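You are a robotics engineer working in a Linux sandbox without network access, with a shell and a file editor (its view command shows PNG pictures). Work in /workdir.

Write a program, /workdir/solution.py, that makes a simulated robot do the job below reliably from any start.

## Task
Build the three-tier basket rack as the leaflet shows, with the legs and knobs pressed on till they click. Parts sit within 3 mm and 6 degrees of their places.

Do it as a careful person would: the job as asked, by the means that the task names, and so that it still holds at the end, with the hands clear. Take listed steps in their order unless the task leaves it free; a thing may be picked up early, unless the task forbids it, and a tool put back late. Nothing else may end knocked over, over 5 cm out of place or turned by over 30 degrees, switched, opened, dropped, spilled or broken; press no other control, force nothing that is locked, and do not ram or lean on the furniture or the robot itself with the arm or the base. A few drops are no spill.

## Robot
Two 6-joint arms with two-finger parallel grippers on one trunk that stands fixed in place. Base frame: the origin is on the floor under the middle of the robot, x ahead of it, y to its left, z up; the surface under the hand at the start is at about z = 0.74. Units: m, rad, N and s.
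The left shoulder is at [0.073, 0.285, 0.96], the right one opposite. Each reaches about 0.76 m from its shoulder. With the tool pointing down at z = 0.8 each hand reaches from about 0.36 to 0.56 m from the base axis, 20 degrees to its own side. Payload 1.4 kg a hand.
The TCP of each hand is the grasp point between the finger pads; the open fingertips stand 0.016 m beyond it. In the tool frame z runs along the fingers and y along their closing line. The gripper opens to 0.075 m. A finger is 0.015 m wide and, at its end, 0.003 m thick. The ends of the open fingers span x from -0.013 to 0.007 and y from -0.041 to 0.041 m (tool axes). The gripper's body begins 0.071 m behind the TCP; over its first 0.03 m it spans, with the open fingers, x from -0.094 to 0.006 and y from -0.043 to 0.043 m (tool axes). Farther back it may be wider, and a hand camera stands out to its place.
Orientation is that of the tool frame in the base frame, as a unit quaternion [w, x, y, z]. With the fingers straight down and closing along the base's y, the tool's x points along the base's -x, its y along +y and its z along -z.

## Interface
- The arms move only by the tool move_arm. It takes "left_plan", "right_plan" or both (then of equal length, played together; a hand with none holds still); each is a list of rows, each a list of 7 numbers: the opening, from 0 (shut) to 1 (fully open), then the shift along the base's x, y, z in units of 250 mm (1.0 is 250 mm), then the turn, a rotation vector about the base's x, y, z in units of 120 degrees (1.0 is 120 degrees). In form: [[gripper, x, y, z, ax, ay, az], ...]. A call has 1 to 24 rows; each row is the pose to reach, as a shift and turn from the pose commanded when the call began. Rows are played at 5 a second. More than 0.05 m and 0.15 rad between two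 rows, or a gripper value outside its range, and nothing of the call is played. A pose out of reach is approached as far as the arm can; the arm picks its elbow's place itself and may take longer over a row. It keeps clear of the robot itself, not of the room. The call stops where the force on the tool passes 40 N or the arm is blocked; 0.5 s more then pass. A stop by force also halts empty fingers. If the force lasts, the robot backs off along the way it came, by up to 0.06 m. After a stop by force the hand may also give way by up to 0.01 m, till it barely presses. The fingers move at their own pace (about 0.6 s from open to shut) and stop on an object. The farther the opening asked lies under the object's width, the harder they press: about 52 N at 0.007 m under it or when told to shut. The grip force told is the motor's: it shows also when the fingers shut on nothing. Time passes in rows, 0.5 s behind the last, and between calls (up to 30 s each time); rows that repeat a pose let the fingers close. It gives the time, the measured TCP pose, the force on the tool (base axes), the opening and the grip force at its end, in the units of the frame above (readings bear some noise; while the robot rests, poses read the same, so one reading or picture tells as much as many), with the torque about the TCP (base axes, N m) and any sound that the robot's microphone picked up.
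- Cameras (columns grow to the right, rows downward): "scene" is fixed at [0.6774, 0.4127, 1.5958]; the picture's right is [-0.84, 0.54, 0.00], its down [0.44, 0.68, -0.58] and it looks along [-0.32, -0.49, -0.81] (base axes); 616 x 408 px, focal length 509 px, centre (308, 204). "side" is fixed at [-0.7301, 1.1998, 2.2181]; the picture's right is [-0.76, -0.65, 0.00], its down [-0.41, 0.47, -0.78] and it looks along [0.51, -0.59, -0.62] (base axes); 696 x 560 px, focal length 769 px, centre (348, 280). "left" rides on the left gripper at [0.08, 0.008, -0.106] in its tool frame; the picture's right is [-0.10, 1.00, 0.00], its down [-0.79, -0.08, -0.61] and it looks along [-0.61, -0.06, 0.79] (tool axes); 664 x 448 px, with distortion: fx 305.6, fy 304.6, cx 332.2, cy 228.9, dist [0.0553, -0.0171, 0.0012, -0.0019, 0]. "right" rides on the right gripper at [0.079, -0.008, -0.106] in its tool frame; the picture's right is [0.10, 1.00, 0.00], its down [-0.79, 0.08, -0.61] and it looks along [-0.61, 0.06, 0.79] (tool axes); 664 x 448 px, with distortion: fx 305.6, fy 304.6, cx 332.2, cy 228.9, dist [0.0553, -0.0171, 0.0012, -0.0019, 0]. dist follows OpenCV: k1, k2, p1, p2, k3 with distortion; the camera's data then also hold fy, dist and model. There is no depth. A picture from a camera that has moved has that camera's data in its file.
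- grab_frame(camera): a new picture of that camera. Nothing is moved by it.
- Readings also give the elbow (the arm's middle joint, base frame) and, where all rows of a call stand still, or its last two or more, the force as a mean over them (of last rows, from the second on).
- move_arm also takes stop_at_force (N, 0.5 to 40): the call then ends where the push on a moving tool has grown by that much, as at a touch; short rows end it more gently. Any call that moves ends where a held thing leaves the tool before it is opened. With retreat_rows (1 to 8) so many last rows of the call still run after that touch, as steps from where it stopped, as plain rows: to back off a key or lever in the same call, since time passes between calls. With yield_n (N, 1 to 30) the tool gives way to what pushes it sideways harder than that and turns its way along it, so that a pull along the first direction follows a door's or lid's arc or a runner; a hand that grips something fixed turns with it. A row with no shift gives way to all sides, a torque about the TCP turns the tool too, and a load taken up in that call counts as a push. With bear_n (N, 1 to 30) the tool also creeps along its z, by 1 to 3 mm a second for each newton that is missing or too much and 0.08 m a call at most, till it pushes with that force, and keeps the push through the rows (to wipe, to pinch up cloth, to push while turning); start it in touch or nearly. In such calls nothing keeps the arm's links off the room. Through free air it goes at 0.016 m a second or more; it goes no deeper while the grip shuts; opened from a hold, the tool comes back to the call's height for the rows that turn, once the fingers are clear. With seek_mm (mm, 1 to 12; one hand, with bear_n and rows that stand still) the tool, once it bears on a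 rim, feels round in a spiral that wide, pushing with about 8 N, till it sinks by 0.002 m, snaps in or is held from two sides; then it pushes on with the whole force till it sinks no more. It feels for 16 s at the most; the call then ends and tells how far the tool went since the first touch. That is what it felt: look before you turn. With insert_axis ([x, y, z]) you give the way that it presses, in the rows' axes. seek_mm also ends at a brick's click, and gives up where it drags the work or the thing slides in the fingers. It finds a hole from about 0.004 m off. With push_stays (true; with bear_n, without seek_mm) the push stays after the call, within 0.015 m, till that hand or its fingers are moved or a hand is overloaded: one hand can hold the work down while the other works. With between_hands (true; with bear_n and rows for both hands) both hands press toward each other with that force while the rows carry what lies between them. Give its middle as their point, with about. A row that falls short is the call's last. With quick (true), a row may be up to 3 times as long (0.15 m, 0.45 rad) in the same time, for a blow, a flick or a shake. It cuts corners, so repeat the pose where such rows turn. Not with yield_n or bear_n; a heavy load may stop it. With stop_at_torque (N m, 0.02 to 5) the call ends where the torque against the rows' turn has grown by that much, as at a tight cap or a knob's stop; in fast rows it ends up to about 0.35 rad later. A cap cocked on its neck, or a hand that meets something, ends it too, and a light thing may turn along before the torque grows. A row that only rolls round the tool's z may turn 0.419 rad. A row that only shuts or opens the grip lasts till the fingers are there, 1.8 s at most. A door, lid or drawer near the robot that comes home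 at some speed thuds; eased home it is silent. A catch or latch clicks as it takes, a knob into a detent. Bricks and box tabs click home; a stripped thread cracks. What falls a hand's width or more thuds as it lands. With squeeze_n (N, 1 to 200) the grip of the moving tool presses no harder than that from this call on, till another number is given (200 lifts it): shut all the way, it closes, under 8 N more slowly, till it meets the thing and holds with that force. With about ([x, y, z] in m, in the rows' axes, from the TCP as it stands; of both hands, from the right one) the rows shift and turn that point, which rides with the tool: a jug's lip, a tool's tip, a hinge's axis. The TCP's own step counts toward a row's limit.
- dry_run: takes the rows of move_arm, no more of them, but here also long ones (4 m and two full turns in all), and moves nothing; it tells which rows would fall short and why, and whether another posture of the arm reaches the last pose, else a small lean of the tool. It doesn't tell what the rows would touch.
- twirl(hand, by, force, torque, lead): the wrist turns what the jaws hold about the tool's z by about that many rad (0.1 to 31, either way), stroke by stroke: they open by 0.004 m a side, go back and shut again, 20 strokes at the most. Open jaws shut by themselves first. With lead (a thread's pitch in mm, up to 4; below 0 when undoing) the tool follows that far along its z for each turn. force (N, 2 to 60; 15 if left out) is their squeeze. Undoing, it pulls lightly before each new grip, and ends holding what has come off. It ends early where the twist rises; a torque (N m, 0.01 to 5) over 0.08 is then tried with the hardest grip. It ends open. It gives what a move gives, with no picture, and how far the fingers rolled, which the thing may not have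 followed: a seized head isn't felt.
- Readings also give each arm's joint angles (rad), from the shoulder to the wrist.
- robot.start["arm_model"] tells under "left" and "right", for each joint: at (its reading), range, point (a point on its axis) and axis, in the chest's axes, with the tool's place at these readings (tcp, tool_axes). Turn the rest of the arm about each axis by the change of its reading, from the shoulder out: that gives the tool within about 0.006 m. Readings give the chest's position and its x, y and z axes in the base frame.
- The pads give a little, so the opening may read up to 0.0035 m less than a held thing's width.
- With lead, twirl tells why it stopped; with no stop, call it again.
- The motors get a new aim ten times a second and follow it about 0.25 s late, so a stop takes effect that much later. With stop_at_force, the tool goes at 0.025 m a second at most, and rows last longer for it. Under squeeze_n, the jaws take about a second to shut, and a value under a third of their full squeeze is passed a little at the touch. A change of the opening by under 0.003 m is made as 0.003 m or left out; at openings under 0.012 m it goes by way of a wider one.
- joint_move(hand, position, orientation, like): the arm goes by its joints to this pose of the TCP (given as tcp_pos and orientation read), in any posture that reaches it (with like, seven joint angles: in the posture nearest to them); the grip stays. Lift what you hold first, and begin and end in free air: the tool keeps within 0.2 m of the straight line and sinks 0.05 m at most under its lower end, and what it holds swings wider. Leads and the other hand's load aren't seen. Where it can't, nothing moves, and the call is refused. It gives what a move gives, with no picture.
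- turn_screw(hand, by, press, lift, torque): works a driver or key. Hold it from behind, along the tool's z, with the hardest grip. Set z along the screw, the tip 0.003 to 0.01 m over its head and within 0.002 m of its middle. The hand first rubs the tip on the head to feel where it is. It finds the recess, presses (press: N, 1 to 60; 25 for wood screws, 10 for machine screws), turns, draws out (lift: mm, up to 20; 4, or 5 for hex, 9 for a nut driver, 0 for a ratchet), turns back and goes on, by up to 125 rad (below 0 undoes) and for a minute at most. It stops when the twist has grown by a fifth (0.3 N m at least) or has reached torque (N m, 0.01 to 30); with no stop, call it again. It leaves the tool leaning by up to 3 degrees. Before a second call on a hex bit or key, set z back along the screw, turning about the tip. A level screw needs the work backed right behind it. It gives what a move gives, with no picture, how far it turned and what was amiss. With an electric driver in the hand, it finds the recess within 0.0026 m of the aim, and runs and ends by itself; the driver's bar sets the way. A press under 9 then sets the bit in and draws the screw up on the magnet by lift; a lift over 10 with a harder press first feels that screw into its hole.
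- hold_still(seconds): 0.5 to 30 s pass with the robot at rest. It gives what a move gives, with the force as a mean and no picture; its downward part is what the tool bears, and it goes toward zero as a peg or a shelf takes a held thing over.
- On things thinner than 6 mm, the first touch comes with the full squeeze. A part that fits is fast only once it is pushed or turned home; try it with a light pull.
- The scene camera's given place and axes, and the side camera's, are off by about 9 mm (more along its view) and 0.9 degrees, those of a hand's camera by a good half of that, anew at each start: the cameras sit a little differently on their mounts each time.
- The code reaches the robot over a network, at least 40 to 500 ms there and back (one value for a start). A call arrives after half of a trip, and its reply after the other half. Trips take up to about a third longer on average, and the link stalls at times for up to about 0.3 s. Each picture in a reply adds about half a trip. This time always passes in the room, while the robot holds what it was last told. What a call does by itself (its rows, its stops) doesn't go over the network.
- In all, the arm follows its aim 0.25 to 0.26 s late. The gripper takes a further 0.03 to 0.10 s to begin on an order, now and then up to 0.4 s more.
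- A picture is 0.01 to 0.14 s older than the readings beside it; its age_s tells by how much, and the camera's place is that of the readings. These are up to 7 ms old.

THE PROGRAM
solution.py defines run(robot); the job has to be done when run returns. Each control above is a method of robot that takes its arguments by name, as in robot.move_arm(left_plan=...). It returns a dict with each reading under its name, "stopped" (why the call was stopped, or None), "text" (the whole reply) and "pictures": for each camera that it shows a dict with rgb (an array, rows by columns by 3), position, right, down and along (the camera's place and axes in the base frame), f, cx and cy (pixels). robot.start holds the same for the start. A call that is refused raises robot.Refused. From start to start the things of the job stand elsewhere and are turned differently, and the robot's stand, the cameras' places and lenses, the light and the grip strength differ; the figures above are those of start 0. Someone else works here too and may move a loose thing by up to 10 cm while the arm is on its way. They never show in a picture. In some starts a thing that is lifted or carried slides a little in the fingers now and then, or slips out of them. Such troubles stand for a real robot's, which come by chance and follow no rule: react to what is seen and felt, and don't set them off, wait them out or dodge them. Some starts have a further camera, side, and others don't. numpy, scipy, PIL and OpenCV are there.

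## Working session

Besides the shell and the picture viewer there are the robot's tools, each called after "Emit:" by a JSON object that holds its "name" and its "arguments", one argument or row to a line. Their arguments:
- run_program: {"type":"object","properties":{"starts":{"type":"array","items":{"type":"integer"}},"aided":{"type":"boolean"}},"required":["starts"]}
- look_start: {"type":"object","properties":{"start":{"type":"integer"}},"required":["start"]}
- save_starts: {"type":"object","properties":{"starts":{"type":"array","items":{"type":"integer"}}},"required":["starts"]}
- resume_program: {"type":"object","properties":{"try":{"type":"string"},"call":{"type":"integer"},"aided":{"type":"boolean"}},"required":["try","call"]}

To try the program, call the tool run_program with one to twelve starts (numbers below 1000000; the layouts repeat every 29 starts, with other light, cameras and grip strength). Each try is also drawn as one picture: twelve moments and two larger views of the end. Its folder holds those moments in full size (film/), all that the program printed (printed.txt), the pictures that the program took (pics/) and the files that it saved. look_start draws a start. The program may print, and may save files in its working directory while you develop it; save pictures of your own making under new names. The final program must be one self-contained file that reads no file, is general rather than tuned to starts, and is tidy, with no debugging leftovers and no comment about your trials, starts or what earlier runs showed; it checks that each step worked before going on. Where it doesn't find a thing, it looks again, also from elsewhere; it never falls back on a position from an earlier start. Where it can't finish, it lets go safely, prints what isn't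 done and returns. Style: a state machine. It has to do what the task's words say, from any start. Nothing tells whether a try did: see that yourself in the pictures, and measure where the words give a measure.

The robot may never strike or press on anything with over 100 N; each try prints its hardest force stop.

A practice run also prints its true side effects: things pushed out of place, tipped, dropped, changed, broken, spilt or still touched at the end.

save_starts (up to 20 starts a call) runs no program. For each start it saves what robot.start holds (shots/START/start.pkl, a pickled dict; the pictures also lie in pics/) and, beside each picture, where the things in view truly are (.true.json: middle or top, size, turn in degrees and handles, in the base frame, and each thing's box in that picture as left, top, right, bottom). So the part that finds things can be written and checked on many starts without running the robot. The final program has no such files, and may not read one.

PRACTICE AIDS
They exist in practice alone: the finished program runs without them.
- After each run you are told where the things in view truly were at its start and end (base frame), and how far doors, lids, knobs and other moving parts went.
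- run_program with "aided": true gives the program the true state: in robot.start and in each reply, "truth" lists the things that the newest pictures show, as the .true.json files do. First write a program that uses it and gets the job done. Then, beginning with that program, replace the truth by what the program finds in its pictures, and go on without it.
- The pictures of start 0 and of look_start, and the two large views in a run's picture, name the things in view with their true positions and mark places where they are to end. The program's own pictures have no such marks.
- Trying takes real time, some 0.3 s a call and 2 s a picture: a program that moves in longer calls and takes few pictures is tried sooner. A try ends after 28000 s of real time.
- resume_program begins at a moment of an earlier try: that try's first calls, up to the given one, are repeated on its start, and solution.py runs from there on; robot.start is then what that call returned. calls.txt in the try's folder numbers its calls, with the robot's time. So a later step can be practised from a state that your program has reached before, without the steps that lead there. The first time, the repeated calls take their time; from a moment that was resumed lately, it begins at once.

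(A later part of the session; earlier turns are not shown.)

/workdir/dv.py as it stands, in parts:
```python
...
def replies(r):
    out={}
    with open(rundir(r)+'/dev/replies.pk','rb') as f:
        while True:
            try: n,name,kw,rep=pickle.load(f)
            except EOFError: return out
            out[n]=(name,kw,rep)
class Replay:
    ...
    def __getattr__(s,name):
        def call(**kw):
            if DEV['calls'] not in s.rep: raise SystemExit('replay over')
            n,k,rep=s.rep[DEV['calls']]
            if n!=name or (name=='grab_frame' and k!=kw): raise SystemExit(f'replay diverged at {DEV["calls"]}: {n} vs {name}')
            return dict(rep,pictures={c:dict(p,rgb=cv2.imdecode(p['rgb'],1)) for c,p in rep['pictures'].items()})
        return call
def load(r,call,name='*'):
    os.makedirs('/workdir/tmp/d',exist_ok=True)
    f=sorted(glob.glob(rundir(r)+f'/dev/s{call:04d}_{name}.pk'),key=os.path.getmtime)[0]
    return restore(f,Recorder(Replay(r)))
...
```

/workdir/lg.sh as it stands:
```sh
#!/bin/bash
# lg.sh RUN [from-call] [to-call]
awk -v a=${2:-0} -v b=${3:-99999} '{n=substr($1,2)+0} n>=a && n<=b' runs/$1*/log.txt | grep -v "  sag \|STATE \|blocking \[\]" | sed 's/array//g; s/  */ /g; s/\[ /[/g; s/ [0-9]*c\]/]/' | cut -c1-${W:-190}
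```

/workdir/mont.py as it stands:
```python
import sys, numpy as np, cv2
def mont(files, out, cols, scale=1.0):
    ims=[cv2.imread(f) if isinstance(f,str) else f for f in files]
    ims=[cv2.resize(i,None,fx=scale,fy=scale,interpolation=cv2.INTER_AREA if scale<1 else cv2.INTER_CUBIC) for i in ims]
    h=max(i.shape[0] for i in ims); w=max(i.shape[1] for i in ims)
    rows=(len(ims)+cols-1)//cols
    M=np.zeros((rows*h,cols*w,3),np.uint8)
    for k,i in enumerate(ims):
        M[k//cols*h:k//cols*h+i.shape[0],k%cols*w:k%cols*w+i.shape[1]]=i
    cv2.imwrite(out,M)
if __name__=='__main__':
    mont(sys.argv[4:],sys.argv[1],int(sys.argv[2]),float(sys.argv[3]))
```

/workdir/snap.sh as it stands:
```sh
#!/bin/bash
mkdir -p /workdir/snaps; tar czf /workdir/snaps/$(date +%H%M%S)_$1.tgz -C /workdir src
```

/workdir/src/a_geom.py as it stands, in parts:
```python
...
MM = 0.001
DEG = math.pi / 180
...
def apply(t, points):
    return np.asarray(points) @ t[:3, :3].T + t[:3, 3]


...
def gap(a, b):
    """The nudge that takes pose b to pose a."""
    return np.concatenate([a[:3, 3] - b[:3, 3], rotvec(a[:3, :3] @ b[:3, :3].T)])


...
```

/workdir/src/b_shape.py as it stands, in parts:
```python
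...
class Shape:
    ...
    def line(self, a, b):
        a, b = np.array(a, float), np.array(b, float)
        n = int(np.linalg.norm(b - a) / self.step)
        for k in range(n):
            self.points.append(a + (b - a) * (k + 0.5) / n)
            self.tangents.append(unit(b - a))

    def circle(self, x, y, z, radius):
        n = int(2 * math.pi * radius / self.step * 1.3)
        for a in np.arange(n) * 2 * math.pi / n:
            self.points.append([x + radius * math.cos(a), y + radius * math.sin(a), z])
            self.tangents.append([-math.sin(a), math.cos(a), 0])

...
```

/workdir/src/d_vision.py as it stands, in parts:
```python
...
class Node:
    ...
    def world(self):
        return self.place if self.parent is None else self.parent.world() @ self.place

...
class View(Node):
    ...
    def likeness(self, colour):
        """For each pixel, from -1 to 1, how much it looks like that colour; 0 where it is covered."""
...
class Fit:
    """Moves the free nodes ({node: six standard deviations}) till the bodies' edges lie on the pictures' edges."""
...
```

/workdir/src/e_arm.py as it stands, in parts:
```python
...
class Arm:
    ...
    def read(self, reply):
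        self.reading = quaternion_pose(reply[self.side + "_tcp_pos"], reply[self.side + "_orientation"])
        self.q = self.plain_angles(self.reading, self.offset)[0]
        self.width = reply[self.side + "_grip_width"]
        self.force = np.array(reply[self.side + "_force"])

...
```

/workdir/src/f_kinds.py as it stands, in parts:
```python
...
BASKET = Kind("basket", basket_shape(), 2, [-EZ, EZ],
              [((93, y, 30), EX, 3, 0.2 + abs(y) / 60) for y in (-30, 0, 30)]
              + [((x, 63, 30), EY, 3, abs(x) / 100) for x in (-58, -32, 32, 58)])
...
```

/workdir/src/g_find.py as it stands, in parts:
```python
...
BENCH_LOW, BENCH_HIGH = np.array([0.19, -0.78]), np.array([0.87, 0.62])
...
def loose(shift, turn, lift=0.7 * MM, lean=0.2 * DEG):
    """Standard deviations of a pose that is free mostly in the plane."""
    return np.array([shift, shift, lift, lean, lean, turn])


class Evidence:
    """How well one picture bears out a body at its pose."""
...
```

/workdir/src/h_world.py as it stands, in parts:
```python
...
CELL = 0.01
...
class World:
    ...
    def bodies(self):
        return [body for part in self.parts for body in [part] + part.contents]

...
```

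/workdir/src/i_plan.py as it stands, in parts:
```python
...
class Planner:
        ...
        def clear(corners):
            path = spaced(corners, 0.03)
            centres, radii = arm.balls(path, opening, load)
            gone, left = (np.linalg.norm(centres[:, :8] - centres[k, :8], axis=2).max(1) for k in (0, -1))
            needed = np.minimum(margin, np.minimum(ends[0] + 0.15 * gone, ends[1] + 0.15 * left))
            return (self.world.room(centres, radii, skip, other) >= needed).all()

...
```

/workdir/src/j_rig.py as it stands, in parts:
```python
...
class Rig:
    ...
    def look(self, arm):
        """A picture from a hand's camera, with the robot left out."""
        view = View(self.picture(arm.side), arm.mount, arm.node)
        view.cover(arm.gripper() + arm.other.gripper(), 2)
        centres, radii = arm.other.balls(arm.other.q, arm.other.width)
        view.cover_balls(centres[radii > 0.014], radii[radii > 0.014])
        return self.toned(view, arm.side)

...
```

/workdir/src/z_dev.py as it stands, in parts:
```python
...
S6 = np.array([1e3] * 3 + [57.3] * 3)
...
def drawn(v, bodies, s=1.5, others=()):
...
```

Emit:
{"name": "run_program", "arguments": {
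  "starts": [0,3,5,8,9,11,12,17]
}}

```text
start 0: the program ran to its end; ended at 1466 s after 595 calls; force stops 0; side effects: none; picture: runs/019_start0/film.png
truly, at the start (base frame, m): rack basket middle [0.55, -0.167, 0.767], turned 7.0 degrees; basket divider middle [0.323, -0.541, 0.771], turned -81.0 degrees; rack basket middle [0.544, 0.158, 0.767], turned 138.0 degrees; basket divider middle [0.359, -0.535, 0.771], turned -81.0 degrees; rack basket middle [0.544, -0.395, 0.767], turned -102.0 degrees; basket divider middle [0.394, -0.529, 0.771], turned -81.0 degrees; cutlery cup middle [0.329, -0.378, 0.762], turned -55.0 degrees; cutlery cup middle [0.369, -0.158, 0.762], turned 148.0 degrees; rack leg middle [0.445, -0.022, 0.75], turned -89.0 degrees; rack leg middle [0.261, -0.298, 0.75], turned -14.0 degrees; rack leg middle [0.378, 0.271, 0.75], turned 55.0 degrees; rack leg middle [0.35, -0.067, 0.75], turned 8.0 degrees; rack leg middle [0.304, 0.129, 0.75], turned 77.0 degrees; rack leg middle [0.314, 0.219, 0.75], turned 88.0 degrees; rack leg middle [0.376, -0.005, 0.75], turned -12.0 degrees; rack leg middle [0.273, -0.105, 0.75], turned 82.0 degrees
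truly, at the end (base frame, m): rack basket middle [0.411, 0.003, 0.767], turned 90.0 degrees; basket divider middle [0.411, 0.003, 0.769], turned 0.0 degrees; rack basket middle [0.411, 0.003, 0.869], turned 90.0 degrees; basket divider middle [0.411, 0.003, 0.871], turned 0.0 degrees; rack basket middle [0.411, 0.004, 0.971], turned -91.0 degrees; basket divider middle [0.411, 0.003, 0.973], turned -1.0 degrees; cutlery cup middle [0.41, -0.106, 0.966], turned -1.0 degrees; cutlery cup middle [0.412, 0.113, 0.966], turned 179.0 degrees; rack leg middle [0.472, 0.093, 0.92], turned 48.0 degrees; rack leg middle [0.352, 0.094, 0.92], turned -127.0 degrees; rack leg middle [0.351, -0.086, 0.92], turned 141.0 degrees; rack leg middle [0.471, -0.087, 0.92], turned 100.0 degrees; rack leg middle [0.471, 0.093, 0.818], turned 149.0 degrees; rack leg middle [0.471, -0.087, 0.818], turned 141.0 degrees; rack leg middle [0.351, -0.087, 0.818], turned 136.0 degrees; rack leg middle [0.351, 0.093, 0.818], turned -128.0 degrees
there is no room to grip the leg that way
the leg has slid in the fingers
the knob has slid in the fingers
the knob has slid in the fingers
The rack is built.
calls 595 sim 1466.1 cpu 107 real 2157

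start 3: the program ran to its end; ended at 1034 s after 480 calls; force stops 0; side effects: none; picture: runs/019_start3/film.png
truly, at the start (base frame, m): rack basket middle [0.439, -0.182, 0.767], turned 77.0 degrees; basket divider middle [0.342, -0.5, 0.771], turned -88.0 degrees; rack basket middle [0.546, 0.152, 0.767], turned -136.0 degrees; basket divider middle [0.378, -0.499, 0.771], turned -88.0 degrees; rack basket middle [0.557, -0.438, 0.767], turned -71.0 degrees; basket divider middle [0.414, -0.497, 0.771], turned -88.0 degrees; cutlery cup middle [0.302, 0.206, 0.762], turned 22.0 degrees; cutlery cup middle [0.295, -0.302, 0.762], turned 146.0 degrees; rack leg middle [0.25, -0.085, 0.75], turned -91.0 degrees; rack leg middle [0.642, -0.139, 0.75], turned -128.0 degrees; rack leg middle [0.238, -0.165, 0.75], turned -167.0 degrees; rack leg middle [0.311, -0.166, 0.75], turned 73.0 degrees; rack leg middle [0.345, 0.072, 0.75], turned 12.0 degrees; rack leg middle [0.353, -0.002, 0.75], turned 159.0 degrees; rack leg middle [0.376, 0.153, 0.75], turned -104.0 degrees; rack leg middle [0.312, -0.091, 0.75], turned 7.0 degrees
truly, at the end (base frame, m): rack basket middle [0.459, -0.089, 0.767], turned 80.0 degrees; basket divider middle [0.459, -0.089, 0.769], turned -10.0 degrees; rack basket middle [0.458, -0.089, 0.869], turned -100.0 degrees; basket divider middle [0.459, -0.089, 0.871], turned -10.0 degrees; rack basket middle [0.458, -0.089, 0.971], turned -100.0 degrees; basket divider middle [0.457, -0.089, 0.973], turned -10.0 degrees; cutlery cup middle [0.302, 0.206, 0.762], turned 22.0 degrees; cutlery cup middle [0.295, -0.302, 0.762], turned 146.0 degrees; rack leg middle [0.501, -0.189, 0.92], turned 101.0 degrees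; rack leg middle [0.384, -0.167, 0.818], turned 98.0 degrees; rack leg middle [0.415, 0.01, 0.92], turned -129.0 degrees; rack leg middle [0.502, -0.188, 0.818], turned -171.0 degrees; rack leg middle [0.534, -0.012, 0.92], turned 148.0 degrees; rack leg middle [0.416, 0.01, 0.818], turned -146.0 degrees; rack leg middle [0.534, -0.011, 0.818], turned 148.0 degrees; rack leg middle [0.383, -0.167, 0.92], turned 31.0 degrees
the leg can't be made out
there is no room to grip the leg that way
the basket can't be made out
the divider in the fingers can't be made out
the divider in the fingers can't be made out
the divider in the fingers can't be made out
~~~~~~~~^^^^^^^^^^^
  File "solution.py", line 2657, in describe
    log("PLAN", plan.take.at.colour, plan.take.at.kind.name, one(plan.take), "->", "pass " + one(plan.give) + " " + one(plan.receive) + " ->" if plan.give else "",
                                                             ~~~^^^^^^^^^^^
  File "solution.py", line 2655, in one
    return f"{s.arm.side[0]} c{s.cost:.1f} at{s.tool[:3,3]*1e3//1} tilt{math.degrees(math.acos(-s.tool[2,2])):.0f}"
                                                                                     ~~~~~~~~~^^^^^^^^^^^^^^
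ValueError: math domain error

calls 480 sim 1034.1 cpu 92 real 1482

start 5: the program ran to its end; ended at 1129 s after 470 calls; force stops 0; side effects: none; picture: runs/019_start5/film.png
truly, at the start (base frame, m): rack basket middle [0.518, -0.16, 0.767], turned -87.0 degrees; basket divider middle [0.361, -0.437, 0.771], turned -82.0 degrees; rack basket middle [0.611, 0.179, 0.767], turned -92.0 degrees; basket divider middle [0.397, -0.432, 0.771], turned -82.0 degrees; rack basket middle [0.612, -0.483, 0.767], turned 175.0 degrees; basket divider middle [0.432, -0.427, 0.771], turned -82.0 degrees; cutlery cup middle [0.385, -0.251, 0.762], turned -43.0 degrees; cutlery cup middle [0.669, -0.212, 0.762], turned -135.0 degrees; rack leg middle [0.43, 0.146, 0.75], turned 172.0 degrees; rack leg middle [0.41, -0.005, 0.75], turned -160.0 degrees; rack leg middle [0.346, -0.159, 0.75], turned 44.0 degrees; rack leg middle [0.459, 0.253, 0.75], turned 128.0 degrees; rack leg middle [0.353, 0.203, 0.75], turned -6.0 degrees; rack leg middle [0.657, -0.061, 0.75], turned 10.0 degrees; rack leg middle [0.365, 0.309, 0.75], turned -16.0 degrees; rack leg middle [0.465, 0.072, 0.75], turned -17.0 degrees
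truly, at the end (base frame, m): rack basket middle [0.411, 0.018, 0.767], turned -99.0 degrees; basket divider middle [0.412, 0.018, 0.769], turned -9.0 degrees; rack basket middle [0.611, 0.179, 0.767], turned -92.0 degrees; basket divider middle [0.397, -0.432, 0.771], turned -82.0 degrees; rack basket middle [0.612, -0.483, 0.767], turned 175.0 degrees; basket divider middle [0.432, -0.427, 0.771], turned -82.0 degrees; cutlery cup middle [0.385, -0.251, 0.762], turned -43.0 degrees; cutlery cup middle [0.669, -0.212, 0.762], turned -135.0 degrees; rack leg middle [0.366, 0.116, 0.818], turned 152.0 degrees; rack leg middle [0.499, -0.294, 0.75], turned 77.0 degrees; rack leg middle [0.346, -0.159, 0.75], turned 44.0 degrees; rack leg middle [0.338, -0.061, 0.818], turned 57.0 degrees; rack leg middle [0.391, 0.149, 0.75], turned -103.0 degrees; rack leg middle [0.657, -0.061, 0.75], turned 10.0 degrees; rack leg middle [0.456, -0.08, 0.818], turned 138.0 degrees; rack leg middle [0.485, 0.097, 0.818], turned -114.0 degrees
the leg isn't where it was
the basket can't be made out
the basket can't be made out
the basket can't be made out
the basket can't be made out
the basket can't be made out
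the basket can't be made out
the basket can't be made out
the basket can't be made out
the basket can't be made out
the basket can't be made out
the basket can't be made out
the basket can't be made out
Not done: yellow basket, white divider, white leg, white leg, white leg, white leg, red basket, white divider, black knob, black knob, black knob, black knob, blue cup, blue cup
calls 470 sim 1128.7 cpu 123 real 1316

start 8: the program ran to its end; ended at 907 s after 410 calls; force stops 0; side effects: none; picture: runs/019_start8/film.png
truly, at the start (base frame, m): rack basket middle [0.519, -0.078, 0.767], turned 89.0 degrees; basket divider middle [0.391, -0.469, 0.771], turned -100.0 degrees; rack basket middle [0.636, 0.155, 0.767], turned -85.0 degrees; basket divider middle [0.426, -0.475, 0.771], turned -100.0 degrees; rack basket middle [0.731, -0.453, 0.767], turned 88.0 degrees; basket divider middle [0.462, -0.482, 0.771], turned -100.0 degrees; cutlery cup middle [0.679, -0.125, 0.762], turned -6.0 degrees; cutlery cup middle [0.389, -0.156, 0.762], turned -90.0 degrees; rack leg middle [0.435, 0.294, 0.75], turned -137.0 degrees; rack leg middle [0.473, 0.15, 0.75], turned 77.0 degrees; rack leg middle [0.366, -0.004, 0.75], turned -170.0 degrees; rack leg middle [0.467, -0.316, 0.75], turned -74.0 degrees; rack leg middle [0.695, 0.014, 0.75], turned -143.0 degrees; rack leg middle [0.367, 0.108, 0.75], turned 52.0 degrees; rack leg middle [0.408, -0.083, 0.75], turned -103.0 degrees; rack leg middle [0.495, 0.226, 0.75], turned 179.0 degrees
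truly, at the end (base frame, m): rack basket middle [0.455, -0.041, 0.767], turned 91.0 degrees; basket divider middle [0.455, -0.04, 0.769], turned 0.0 degrees; rack basket middle [0.454, -0.041, 0.869], turned -89.0 degrees; basket divider middle [0.454, -0.04, 0.871], turned 0.0 degrees; rack basket middle [0.731, -0.453, 0.767], turned 88.0 degrees; basket divider middle [0.461, -0.482, 0.771], turned -100.0 degrees; cutlery cup middle [0.679, -0.125, 0.762], turned -6.0 degrees; cutlery cup middle [0.389, -0.33, 0.762], turned 68.0 degrees; rack leg middle [0.395, -0.131, 0.92], turned -38.0 degrees; rack leg middle [0.514, 0.05, 0.818], turned 150.0 degrees; rack leg middle [0.394, 0.049, 0.818], turned -153.0 degrees; rack leg middle [0.513, 0.05, 0.92], turned -121.0 degrees; rack leg middle [0.695, 0.014, 0.75], turned -143.0 degrees; rack leg middle [0.516, -0.13, 0.818], turned 132.0 degrees; rack leg middle [0.396, -0.131, 0.818], turned -152.0 degrees; rack leg middle [0.515, -0.13, 0.92], turned 82.0 degrees
the basket isn't where it was
there is no room to grip the leg that way
there is no room to grip the leg that way
there is no way to bring a white leg to its place
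there is no way to bring a white leg to its place
there is no way to bring a white leg to its place
there is no way to bring a white leg to its place
there is no way to bring a white leg to its place
there is no way to bring a white leg to its place
there is no way to bring a white leg to its place
there is no way to bring a white leg to its place
there is no way to bring a white leg to its place
there is no way to bring a white leg to its place
there is no way to bring a white leg to its place
there is no way to bring a white leg to its place
Not done: white leg, red basket, white divider, black knob, black knob, black knob, black knob, blue cup, blue cup
calls 410 sim 906.8 cpu 81 real 1177

start 9: the program ran to its end; ended at 1486 s after 592 calls; force stops 0; side effects: none; picture: runs/019_start9/film.png
truly, at the start (base frame, m): rack basket middle [0.606, -0.154, 0.767], turned -179.0 degrees; basket divider middle [0.347, -0.332, 0.771], turned -92.0 degrees; rack basket middle [0.576, 0.146, 0.767], turned -103.0 degrees; basket divider middle [0.383, -0.333, 0.771], turned -92.0 degrees; rack basket middle [0.613, -0.397, 0.767], turned 121.0 degrees; basket divider middle [0.419, -0.335, 0.771], turned -92.0 degrees; cutlery cup middle [0.416, 0.056, 0.762], turned -170.0 degrees; cutlery cup middle [0.337, -0.046, 0.762], turned -146.0 degrees; rack leg middle [0.342, 0.435, 0.75], turned -169.0 degrees; rack leg middle [0.418, 0.129, 0.75], turned 171.0 degrees; rack leg middle [0.343, 0.194, 0.75], turned 34.0 degrees; rack leg middle [0.297, -0.105, 0.75], turned 141.0 degrees; rack leg middle [0.411, 0.298, 0.75], turned -49.0 degrees; rack leg middle [0.322, 0.328, 0.75], turned 18.0 degrees; rack leg middle [0.649, -0.028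, 0.75], turned 174.0 degrees; rack leg middle [0.427, -0.037, 0.75], turned -178.0 degrees
truly, at the end (base frame, m): rack basket middle [0.444, -0.051, 0.767], turned 90.0 degrees; basket divider middle [0.445, -0.051, 0.769], turned 0.0 degrees; rack basket middle [0.444, -0.051, 0.869], turned -90.0 degrees; basket divider middle [0.444, -0.051, 0.871], turned 0.0 degrees; rack basket middle [0.688, -0.394, 0.767], turned 121.0 degrees; basket divider middle [0.419, -0.335, 0.771], turned -92.0 degrees; cutlery cup middle [0.457, 0.441, 0.762], turned 118.0 degrees; cutlery cup middle [0.443, 0.203, 0.762], turned -175.0 degrees; rack leg middle [0.384, 0.039, 0.818], turned 137.0 degrees; rack leg middle [0.504, 0.039, 0.818], turned -101.0 degrees; rack leg middle [0.384, -0.141, 0.92], turned -103.0 degrees; rack leg middle [0.504, 0.039, 0.92], turned -108.0 degrees; rack leg middle [0.504, -0.141, 0.92], turned 112.0 degrees; rack leg middle [0.504, -0.141, 0.818], turned 123.0 degrees; rack leg middle [0.649, -0.028, 0.75], turned 174.0 degrees; rack leg middle [0.384, -0.141, 0.818], turned 139.0 degrees
the knob has slid in the fingers
the divider has slid in the fingers
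there is no way to bring a white leg to its place
there is no way to bring a white leg to its place
there is no way to bring a white leg to its place
there is no way to bring a white leg to its place
there is no way to bring a white leg to its place
there is no way to bring a white leg to its place
there is no way to bring a white leg to its place
there is no way to bring a white leg to its place
there is no way to bring a white leg to its place
there is no way to bring a white leg to its place
there is no way to bring a white leg to its place
there is no way to bring a white leg to its place
Not done: white leg, red basket, white divider, black knob, black knob, black knob, black knob, blue cup, blue cup
calls 592 sim 1486.1 cpu 137 real 1957

start 11: the program ran to its end; ended at 750 s after 319 calls; force stops 0; side effects: none; picture: runs/019_start11/film.png
truly, at the start (base frame, m): rack basket middle [0.664, -0.159, 0.767], turned 7.0 degrees; basket divider middle [0.432, -0.435, 0.771], turned -99.0 degrees; rack basket middle [0.665, 0.178, 0.767], turned -93.0 degrees; basket divider middle [0.468, -0.441, 0.771], turned -99.0 degrees; rack basket middle [0.66, -0.409, 0.767], turned -106.0 degrees; basket divider middle [0.503, -0.447, 0.771], turned -99.0 degrees; cutlery cup middle [0.445, -0.018, 0.762], turned 91.0 degrees; cutlery cup middle [0.515, 0.102, 0.762], turned -39.0 degrees; rack leg middle [0.383, 0.072, 0.75], turned -34.0 degrees; rack leg middle [0.418, 0.163, 0.75], turned 152.0 degrees; rack leg middle [0.536, -0.028, 0.75], turned -163.0 degrees; rack leg middle [0.47, -0.145, 0.75], turned -24.0 degrees; rack leg middle [0.695, 0.016, 0.75], turned 149.0 degrees; rack leg middle [0.375, 0.226, 0.75], turned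 -167.0 degrees; rack leg middle [0.521, 0.184, 0.75], turned 22.0 degrees; rack leg middle [0.505, -0.214, 0.75], turned 34.0 degrees
truly, at the end (base frame, m): rack basket middle [0.418, -0.008, 0.767], turned 88.0 degrees; basket divider middle [0.419, -0.008, 0.769], turned -2.0 degrees; rack basket middle [0.665, 0.178, 0.767], turned -93.0 degrees; basket divider middle [0.468, -0.441, 0.771], turned -99.0 degrees; rack basket middle [0.66, -0.409, 0.767], turned -106.0 degrees; basket divider middle [0.504, -0.447, 0.771], turned -99.0 degrees; cutlery cup middle [0.506, 0.276, 0.762], turned 177.0 degrees; cutlery cup middle [0.517, -0.315, 0.762], turned -26.0 degrees; rack leg middle [0.475, -0.1, 0.818], turned -140.0 degrees; rack leg middle [0.418, 0.163, 0.75], turned 152.0 degrees; rack leg middle [0.481, 0.08, 0.818], turned 170.0 degrees; rack leg middle [0.47, -0.145, 0.75], turned -24.0 degrees; rack leg middle [0.695, 0.016, 0.75], turned 149.0 degrees; rack leg middle [0.361, 0.084, 0.818], turned 140.0 degrees; rack leg middle [0.355, -0.096, 0.818], turned 132.0 degrees; rack leg middle [0.505, -0.214, 0.75], turned 34.0 degrees
the cup isn't where it was
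the leg can't be made out
the basket can't be made out
the basket can't be made out
the basket can't be made out
the basket can't be made out
the basket can't be made out
the basket can't be made out
the basket can't be made out
the basket can't be made out
the basket can't be made out
the basket can't be made out
the basket can't be made out
the basket can't be made out
Not done: yellow basket, white divider, white leg, white leg, white leg, white leg, red basket, white divider, black knob, black knob, black knob, black knob, blue cup, blue cup
calls 319 sim 750.2 cpu 71 real 911

start 12: the program ran to its end; ended at 790 s after 310 calls; force stops 0; side effects: none; picture: runs/019_start12/film.png
truly, at the start (base frame, m): rack basket middle [0.516, -0.242, 0.767], turned 3.0 degrees; basket divider middle [0.314, -0.46, 0.771], turned -90.0 degrees; rack basket middle [0.523, 0.096, 0.767], turned -101.0 degrees; basket divider middle [0.35, -0.46, 0.771], turned -90.0 degrees; rack basket middle [0.549, -0.47, 0.767], turned -3.0 degrees; basket divider middle [0.386, -0.46, 0.771], turned -90.0 degrees; cutlery cup middle [0.363, 0.038, 0.762], turned 112.0 degrees; cutlery cup middle [0.338, -0.197, 0.762], turned 162.0 degrees; rack leg middle [0.259, -0.106, 0.75], turned -109.0 degrees; rack leg middle [0.495, 0.306, 0.75], turned 73.0 degrees; rack leg middle [0.586, -0.089, 0.75], turned -126.0 degrees; rack leg middle [0.347, -0.096, 0.75], turned -42.0 degrees; rack leg middle [0.327, -0.035, 0.75], turned -164.0 degrees; rack leg middle [0.364, 0.286, 0.75], turned -136.0 degrees; rack leg middle [0.351, 0.188, 0.75], turned -150.0 degrees; rack leg middle [0.423, 0.266, 0.75], turned 86.0 degrees
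truly, at the end (base frame, m): rack basket middle [0.455, 0.017, 0.801], turned 89.0 degrees; basket divider middle [0.314, -0.46, 0.771], turned -90.0 degrees; rack basket middle [0.53, 0.141, 0.767], turned -108.0 degrees; basket divider middle [0.35, -0.46, 0.771], turned -90.0 degrees; rack basket middle [0.549, -0.47, 0.767], turned -3.0 degrees; basket divider middle [0.386, -0.46, 0.771], turned -90.0 degrees; cutlery cup middle [0.31, 0.095, 0.762], turned 65.0 degrees; cutlery cup middle [0.338, -0.197, 0.762], turned 162.0 degrees; rack leg middle [0.259, -0.106, 0.75], turned -109.0 degrees; rack leg middle [0.495, 0.306, 0.75], turned 73.0 degrees; rack leg middle [0.586, -0.089, 0.75], turned -126.0 degrees; rack leg middle [0.347, -0.096, 0.75], turned -42.0 degrees; rack leg middle [0.327, -0.035, 0.75], turned -164.0 degrees; rack leg middle [0.364, 0.286, 0.75], turned -136.0 degrees; rack leg middle [0.351, 0.188, 0.75], turned -150.0 degrees; rack leg middle [0.423, 0.266, 0.75], turned 86.0 degrees
the basket isn't where it was
no green basket can be found
no green basket can be found
no green basket can be found
no green basket can be found
no green basket can be found
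no green basket can be found
no green basket can be found
no green basket can be found
no green basket can be found
no green basket can be found
no green basket can be found
Not done: green basket, white divider, white leg, white leg, white leg, white leg, yellow basket, white divider, white leg, white leg, white leg, white leg, red basket, white divider, black knob, black knob, black knob, black knob, blue cup, blue cup
calls 310 sim 790.0 cpu 134 real 899

start 17: the program ran to its end; ended at 1235 s after 500 calls; force stops 0; side effects: none; picture: runs/019_start17/film.png
truly, at the start (base frame, m): rack basket middle [0.661, -0.063, 0.767], turned 92.0 degrees; basket divider middle [0.44, -0.342, 0.771], turned -103.0 degrees; rack basket middle [0.685, 0.174, 0.767], turned -178.0 degrees; basket divider middle [0.475, -0.35, 0.771], turned -103.0 degrees; rack basket middle [0.752, -0.393, 0.767], turned -129.0 degrees; basket divider middle [0.51, -0.359, 0.771], turned -103.0 degrees; cutlery cup middle [0.53, 0.155, 0.762], turned -58.0 degrees; cutlery cup middle [0.512, -0.217, 0.762], turned 173.0 degrees; rack leg middle [0.464, 0.421, 0.75], turned 114.0 degrees; rack leg middle [0.577, 0.308, 0.75], turned 27.0 degrees; rack leg middle [0.4, 0.177, 0.75], turned 75.0 degrees; rack leg middle [0.482, 0.28, 0.75], turned 135.0 degrees; rack leg middle [0.46, -0.035, 0.75], turned 159.0 degrees; rack leg middle [0.441, 0.353, 0.75], turned -178.0 degrees; rack leg middle [0.656, 0.357, 0.75], turned -91.0 degrees; rack leg middle [0.482, -0.127, 0.75], turned -52.0 degrees
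truly, at the end (base frame, m): rack basket middle [0.466, -0.018, 0.767], turned 91.0 degrees; basket divider middle [0.466, -0.018, 0.769], turned -179.0 degrees; rack basket middle [0.466, -0.018, 0.869], turned 91.0 degrees; basket divider middle [0.466, -0.018, 0.871], turned -179.0 degrees; rack basket middle [0.752, -0.393, 0.767], turned -129.0 degrees; basket divider middle [0.51, -0.359, 0.771], turned -104.0 degrees; cutlery cup middle [0.53, 0.155, 0.762], turned -58.0 degrees; cutlery cup middle [0.512, -0.217, 0.762], turned 173.0 degrees; rack leg middle [0.407, -0.108, 0.92], turned 129.0 degrees; rack leg middle [0.527, -0.107, 0.92], turned 110.0 degrees; rack leg middle [0.407, -0.109, 0.818], turned 121.0 degrees; rack leg middle [0.405, 0.071, 0.818], turned -42.0 degrees; rack leg middle [0.527, -0.107, 0.818], turned -163.0 degrees; rack leg middle [0.525, 0.073, 0.818], turned -17.0 degrees; rack leg middle [0.656, 0.357, 0.75], turned -91.0 degrees; rack leg middle [0.525, 0.073, 0.92], turned -159.0 degrees
the basket can't be made out
no white leg can be found
no white leg can be found
there is no way to bring a white leg to its place
there is no way to bring a white leg to its place
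there is no way to bring a white leg to its place
there is no way to bring a white leg to its place
there is no way to bring a white leg to its place
there is no way to bring a white leg to its place
there is no way to bring a white leg to its place
there is no way to bring a white leg to its place
there is no way to bring a white leg to its place
there is no way to bring a white leg to its place
there is no way to bring a white leg to its place
there is no way to bring a white leg to its place
there is no way to bring a white leg to its place
Not done: white leg, red basket, white divider, black knob, black knob, black knob, black knob, blue cup, blue cup
calls 500 sim 1235.3 cpu 88 real 1510
```

```bash
cd /workdir && ./snap.sh first_full >/dev/null; python3 - <<'EOF'
import cv2
im=cv2.imread('/workdir/runs/019_start0/film.png'); cv2.imwrite('/workdir/tmp/a.png',im[600:])
EOF
W=130 ./lg.sh 019_start0 480 | grep "PLAN\|PRINT\|CHECK\|pressed\|seen\|TEXT\|pass\|aligned\|down"
```

```text
[485 1210s] aligned [0.89 -1.78 -2.81 -0.42 0.28 0.14]
[487 1214s] aligned [0.53 0.15 0.62 0.11 -0.04 0.02]
[488 1218s] down [0.82 2.01 2.52 -0.05 -0.26 -0.13] [7.7 3.6 3.4]
[490 1221s] seen [0.04 0.22 -0.35 -0.11 -0.11 0.03]
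[493 1226s] CHECK cup shown 0.86 score 0.97 edges 0.96 [-0.09 0.69 -0.37 1.27 -0.11 0.09]
[493 1226s] PLAN blue cup r c0.7 at[374. -153. 766.] tilt40 -> spot r c0.6 at[414. -285. 766.] tilt40 grasp [0. 1. 26.] [0. -0.64 
[506 1257s] PLAN blue cup r c0.4 at[435. -278. 768.] tilt10 -> spot r c0.4 at[382. -244. 768.] tilt10 grasp [2. -17. 28.] [-0.17 0
[520 1289s] PLAN blue cup r c0.3 at[395. -244. 767.] tilt10 -> spot r c0.6 at[347. -233. 767.] tilt10 grasp [0. -5. 27.] [0. 0.17 
[533 1319s] PLAN blue cup r c0.6 at[348. -234. 767.] tilt10 -> spot r c0.3 at[422. -231. 767.] tilt10 grasp [0. -5. 27.] [0. 0.17 
[546 1346s] PLAN blue cup r c0.2 at[424. -228. 768.] tilt0 -> spot r c0.6 at[462. -244. 768.] tilt0 grasp [0. -4. 28.] [0. 0. -1.]
[559 1374s] PLAN blue cup r c0.6 at[464. -244. 768.] tilt0 -> spot r c0.2 at[414. -228. 768.] tilt0 grasp [0. -4. 28.] [0. 0. -1.]
[572 1402s] PLAN blue cup l c1.0 at[413. -228. 765.] tilt50 -> SEAT l c1.1 at[412. 125. 968.] tilt50 grasp [0. -6. 25.] [0. 0.77 -
[584 1442s] aligned [-0.76 1.36 -1.93 0.35 -0.04 1.09]
[586 1446s] aligned [-0.5 0.93 -1.25 0.31 -0.03 0.34]
[588 1449s] aligned [0.3 0.37 0.54 0.19 -0.14 -0.13]
[589 1454s] down [-0.35 -2.04 1.77 -0.15 0.03 0.4 ] [0.8 -0.1 2.3]
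[591 1456s] seen [-0.67 0.33 0.36 0.32 0.14 -0.47]
[594 1461s] CHECK cup shown 1.00 score 0.90 edges 0.83 [-0.71 0.78 -0.5 0.74 -0.06 0.07]
[595 1466s] PRINT The rack is built.
```

View /workdir/tmp/a.png

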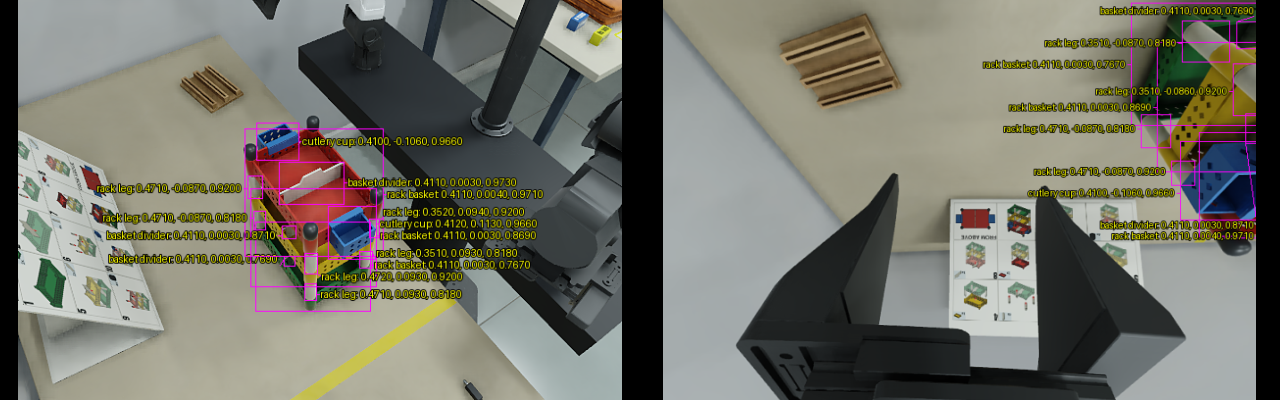

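```bash
cd /workdir && W=170 ./lg.sh 019_start5 | grep "PLAN yellow\|focus bask" | head -4; W=170 ./lg.sh 019_start11 | grep "PLAN yellow\|focus bask" | head -5;  W=170 ./lg.sh 019_start12 | head -50 | grep -v missing
```

```text
[101 251s] focus basket shown 0.70 score 0.83
[112 270s] focus basket shown 0.70 score 0.93
[266 620s] PLAN yellow basket l c0.5 at[618. 266. 772.] tilt20 -> SEAT l c0.5 at[429. 106. 873.] tilt20 grasp [93. 2. 32.] [0. -0.34 -0.94]
[269 628s] focus basket shown 0.69 score 0.41
[126 314s] focus basket shown 0.85 score 0.65
[138 333s] focus basket shown 0.83 score 0.64
[255 593s] PLAN yellow basket l c1.5 at[705. 276. 771.] tilt40 -> SEAT l c1.3 at[457. 89. 872.] tilt40 grasp [93. -27. 31.] [0. -0.64 -0.77]
[258 600s] focus basket shown 0.65 score 0.51
[262 610s] PLAN yellow basket l c2.5 at[707. 274. 771.] tilt40 -> SEAT l c1.3 at[457. 89. 872.] tilt40 grasp [93. -27. 31.] [0. -0.64 -0.77]
[28 58s] site [0.46 0.04] 90.0
[28 58s] aside cup 3.7700658847980875
[28 58s] PLAN blue cup l c0.3 at[365. 35. 768.] tilt0 -> spot l c0.2 at[311. 90. 768.] tilt0 grasp [0. 0. 28.] [0. 0. -1.]
[31 78s] focus cup shown 1.00 score 0.98
[31 78s] restance [-0.34 1.1 0. 0. 0. -0.01]
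[32 82s] at grasp [0.77 -0.13 0.55 -0.27 -0.23 0.02]
[33 83s] closed 57.2 58.0
[36 89s] held cup shown 0.74 score 0.97 edges 0.96 [-0.83 -0.09 -0.16 -0.13 -0.09 -0.05]
[38 92s] laid [0.64 -0.74 -0.37 -0.17 -0.26 0.06]
[41 95s] focus cup shown 1.00 score 1.00
[60 142s] aside basket inf
[60 142s] PLAN green basket r c0.5 at[420. -251. 773.] tilt0 -> spot r c0.5 at[458. -49. 773.] tilt0 grasp [93. -2. 33.] [0. 0. -1.]
[63 152s] focus basket shown 0.74 score 0.87
[63 152s] restance [-0.16 -2.68 0. 0. 0. -0.04]
[64 156s] at grasp [0.46 0.51 1.07 0.01 -0.3 -0.03]
[65 157s] closed 2.5 3.0
[67 158s] held basket shown 0.44 score 0.94 edges 0.90 [0.76 0.03 0.38 0.3 -0.06 -0.19]
[70 165s] held basket shown 0.43 score 0.92 edges 0.87 [-0.07 -0.12 0.11 -1.61 -0.04 -0.35]
[72 172s] laid [-1.02 4.8 47.24 3.68 0.73 0.19]
[75 175s] PRINT the basket isn't where it was
[95 231s] PRINT no green basket can be found
[113 275s] PRINT no green basket can be found
```

```bash
cd /workdir && cat >> dv.py <<'EOF'
def pic(r,call,R={}):
    if r not in R: R.clear(); R[r]=replies(r)
    return cv2.imdecode(list(R[r][call][2]['pictures'].values())[0]['rgb'],1)[...,::-1].copy()
def topmap(job,extra=(),k=5):
    W=job.world; h=np.logical_and.accumulate(W.unknown,2).sum(2)
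    im=np.full(h.shape+(3,),255,np.uint8); im[W.cleanness<=0]=(200,230,255); im[h>0]=np.stack([200-h*9]*3,-1)[h>0]
    im=cv2.resize(im[::-1,::-1],None,fx=k,fy=k,interpolation=cv2.INTER_NEAREST)
    P=lambda p:np.stack([(BENCH_HIGH[1]-p[...,1])/CELL*k+k/2,(BENCH_HIGH[0]-p[...,0])/CELL*k+k/2],-1).astype(np.int32)
    C=dict(green=(0,160,0),yellow=(0,200,230),red=(0,0,220),blue=(255,0,0),white=(255,0,255),black=(0,0,0),wood=(40,90,150))
    for b in W.bodies(): cv2.polylines(im,[cv2.convexHull(P(apply(b.world(),b.shape.corners)))],True,C[b.colour],1)
    cv2.polylines(im,[cv2.convexHull(P(apply(job.foreman.site.world(),BASKET.shape.corners)))],True,(255,255,0),1)
    for a in W.arms: cv2.circle(im,tuple(int(v) for v in P(a.foot)),int(.6/CELL*k),(200,200,0),1)
    cv2.line(im,tuple(int(v) for v in P(np.array([W.near,1]))),tuple(int(v) for v in P(np.array([W.near,-1]))),(0,128,0),1)
    for p in extra: cv2.circle(im,tuple(int(v) for v in P(np.asarray(p))),2,(0,0,255),-1)
    return im
EOF
python3 - <<'EOF'
exec(open('/workdir/dv.py').read())
ims=[pic('019_start5',269),pic('019_start11',258),pic('019_start12',75)]
job,_=load('019_start12',60,'take'); t=topmap(job); ims.append(cv2.copyMakeBorder(cv2.resize(t,(664,325)),0,123,0,0,cv2.BORDER_CONSTANT))
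cv2.imwrite('tmp/a.png',np.vstack([np.hstack(ims[:2]),np.hstack(ims[2:])]))
EOF
```

```text
(no output)
```

View /workdir/tmp/a.png

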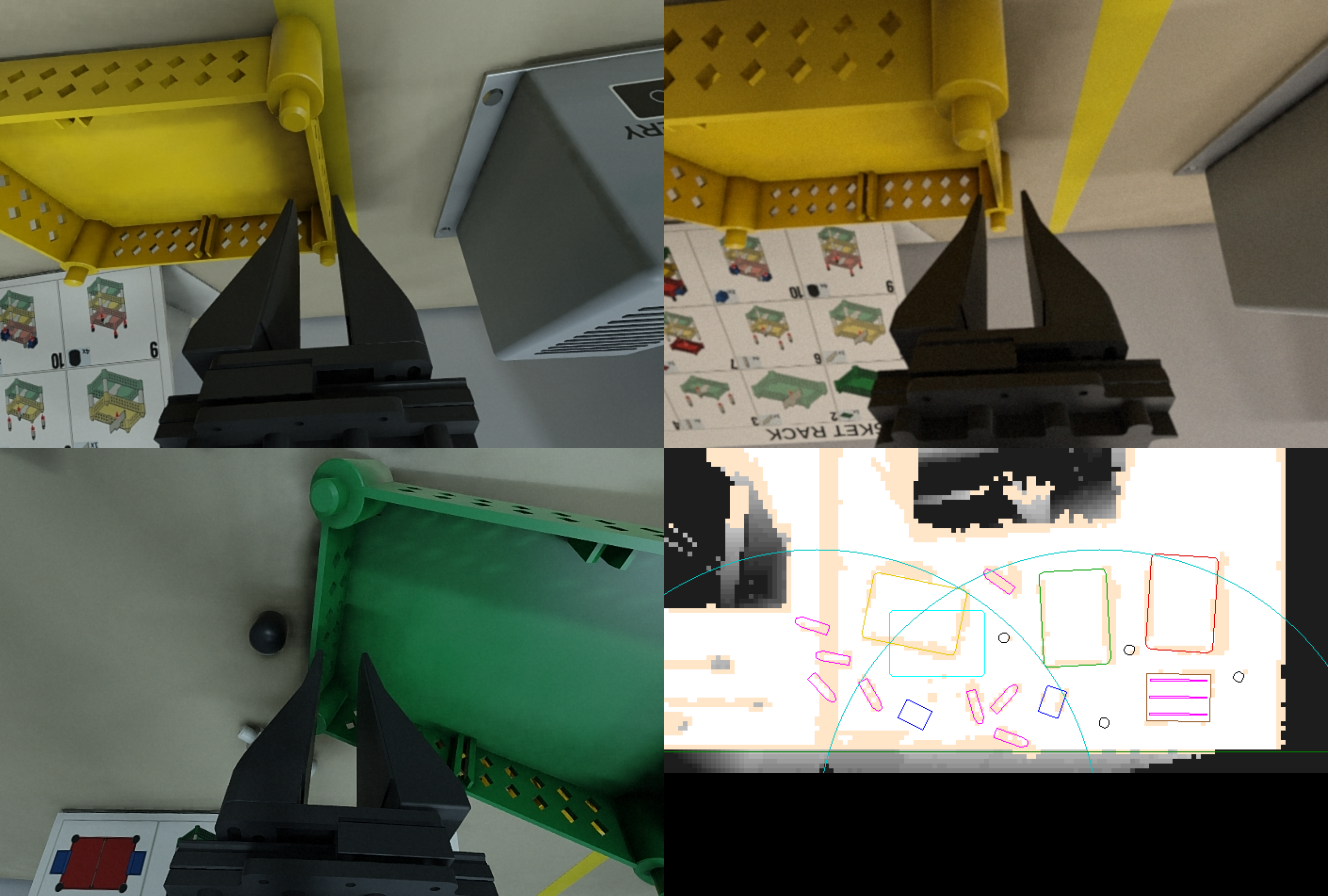

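```bash
cd /workdir && cat > /tmp/t3.py <<'EOF'
exec(open('/workdir/dv.py').read())
ims=[]
for r,c0 in (('019_start5',266),('019_start11',255)):
    job,st=load(r,c0,'take')
    def focus(arm,part):
        view=job.rig.look(arm); W=job.world; others=W.bodies(); p0=part.place; n0=arm.node.place
        print('before',Evidence(view,part,others).__dict__, arm.q, arm.faults*1e3)
        for reach in (7,12,30):
            part.place,arm.node.place=p0,n0
            Fit([view],{part:loose(4*MM,4*DEG,.1*MM,.01*DEG),arm.node:[.01*MM,.01*MM,3*MM,.5*DEG,.5*DEG,.01*DEG]},[part],others,reach)
            s=Evidence(view,part,others); print(reach,f"{s.edges:.2f} {s.fill:.2f} {s.spill:.2f}",gap(part.place,p0)*S6,gap(arm.node.place,n0)*S6)
        ims.append(drawn(view,[part],1.0)); ims.append(np.dstack([(view.likeness('yellow')*127+128).astype(np.uint8)]*3))
        raise SystemExit
    job.scout.focus=focus
    try: st()
    except SystemExit as e: print(e)
cv2.imwrite('tmp/a.png',np.vstack([np.hstack(ims[:2]),np.hstack(ims[2:])]))
EOF
python3 /tmp/t3.py
```

```text
before {'shown': 0.7011605415860735, 'edges': np.float64(0.2594446973145198), 'fill': np.float64(0.9799196787148594), 'spill': np.float64(0.3534136546184739), 'score': np.float64(0.37092786256541876)} [-0.07  1.04  0.68  1.06 -0.02  0.03] [  2.32  15.08  -1.04   9.57  19.68 -55.11  12.91   3.33   6.83   1.6   -0.82   3.14 -19.54  -0.13   0.2   -0.39]
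7 0.91 1.00 0.29 [ 0.35  2.09  0.    0.   -0.    0.08] [-0.   -0.   -3.   -0.02  0.27 -0.  ]
12 0.91 1.00 0.29 [ 0.35  2.09  0.    0.   -0.    0.08] [-0.   -0.   -3.   -0.02  0.27 -0.  ]
30 0.52 0.98 0.30 [-0.86  8.52  0.   -0.    0.   -1.57] [ 0.   -0.   -3.82  0.68 -0.36  0.  ]

before {'shown': 0.6514227642276422, 'edges': np.float64(0.11278195488721804), 'fill': np.float64(0.9326241134751773), 'spill': np.float64(0.40070921985815605), 'score': np.float64(0.2403642083933237)} [-0.03  1.09  0.75  0.63  0.04 -0.02] [ -5.62  18.19  -3.74 -31.33 -38.71  20.97  10.11   3.2   -0.6    0.25   3.38  -0.42 -15.93   0.57  -0.41  -0.25]
7 0.73 1.00 0.02 [ 0.87 -1.98  0.    0.   -0.   -0.49] [-0.    0.   -2.93 -0.14  0.28  0.  ]
12 0.73 1.00 0.02 [ 0.87 -1.98  0.    0.   -0.   -0.49] [-0.    0.   -2.94 -0.15  0.28  0.  ]
30 0.73 1.00 0.02 [ 0.89 -1.98  0.    0.   -0.   -0.49] [-0.    0.   -2.92 -0.14  0.29  0.  ]
```

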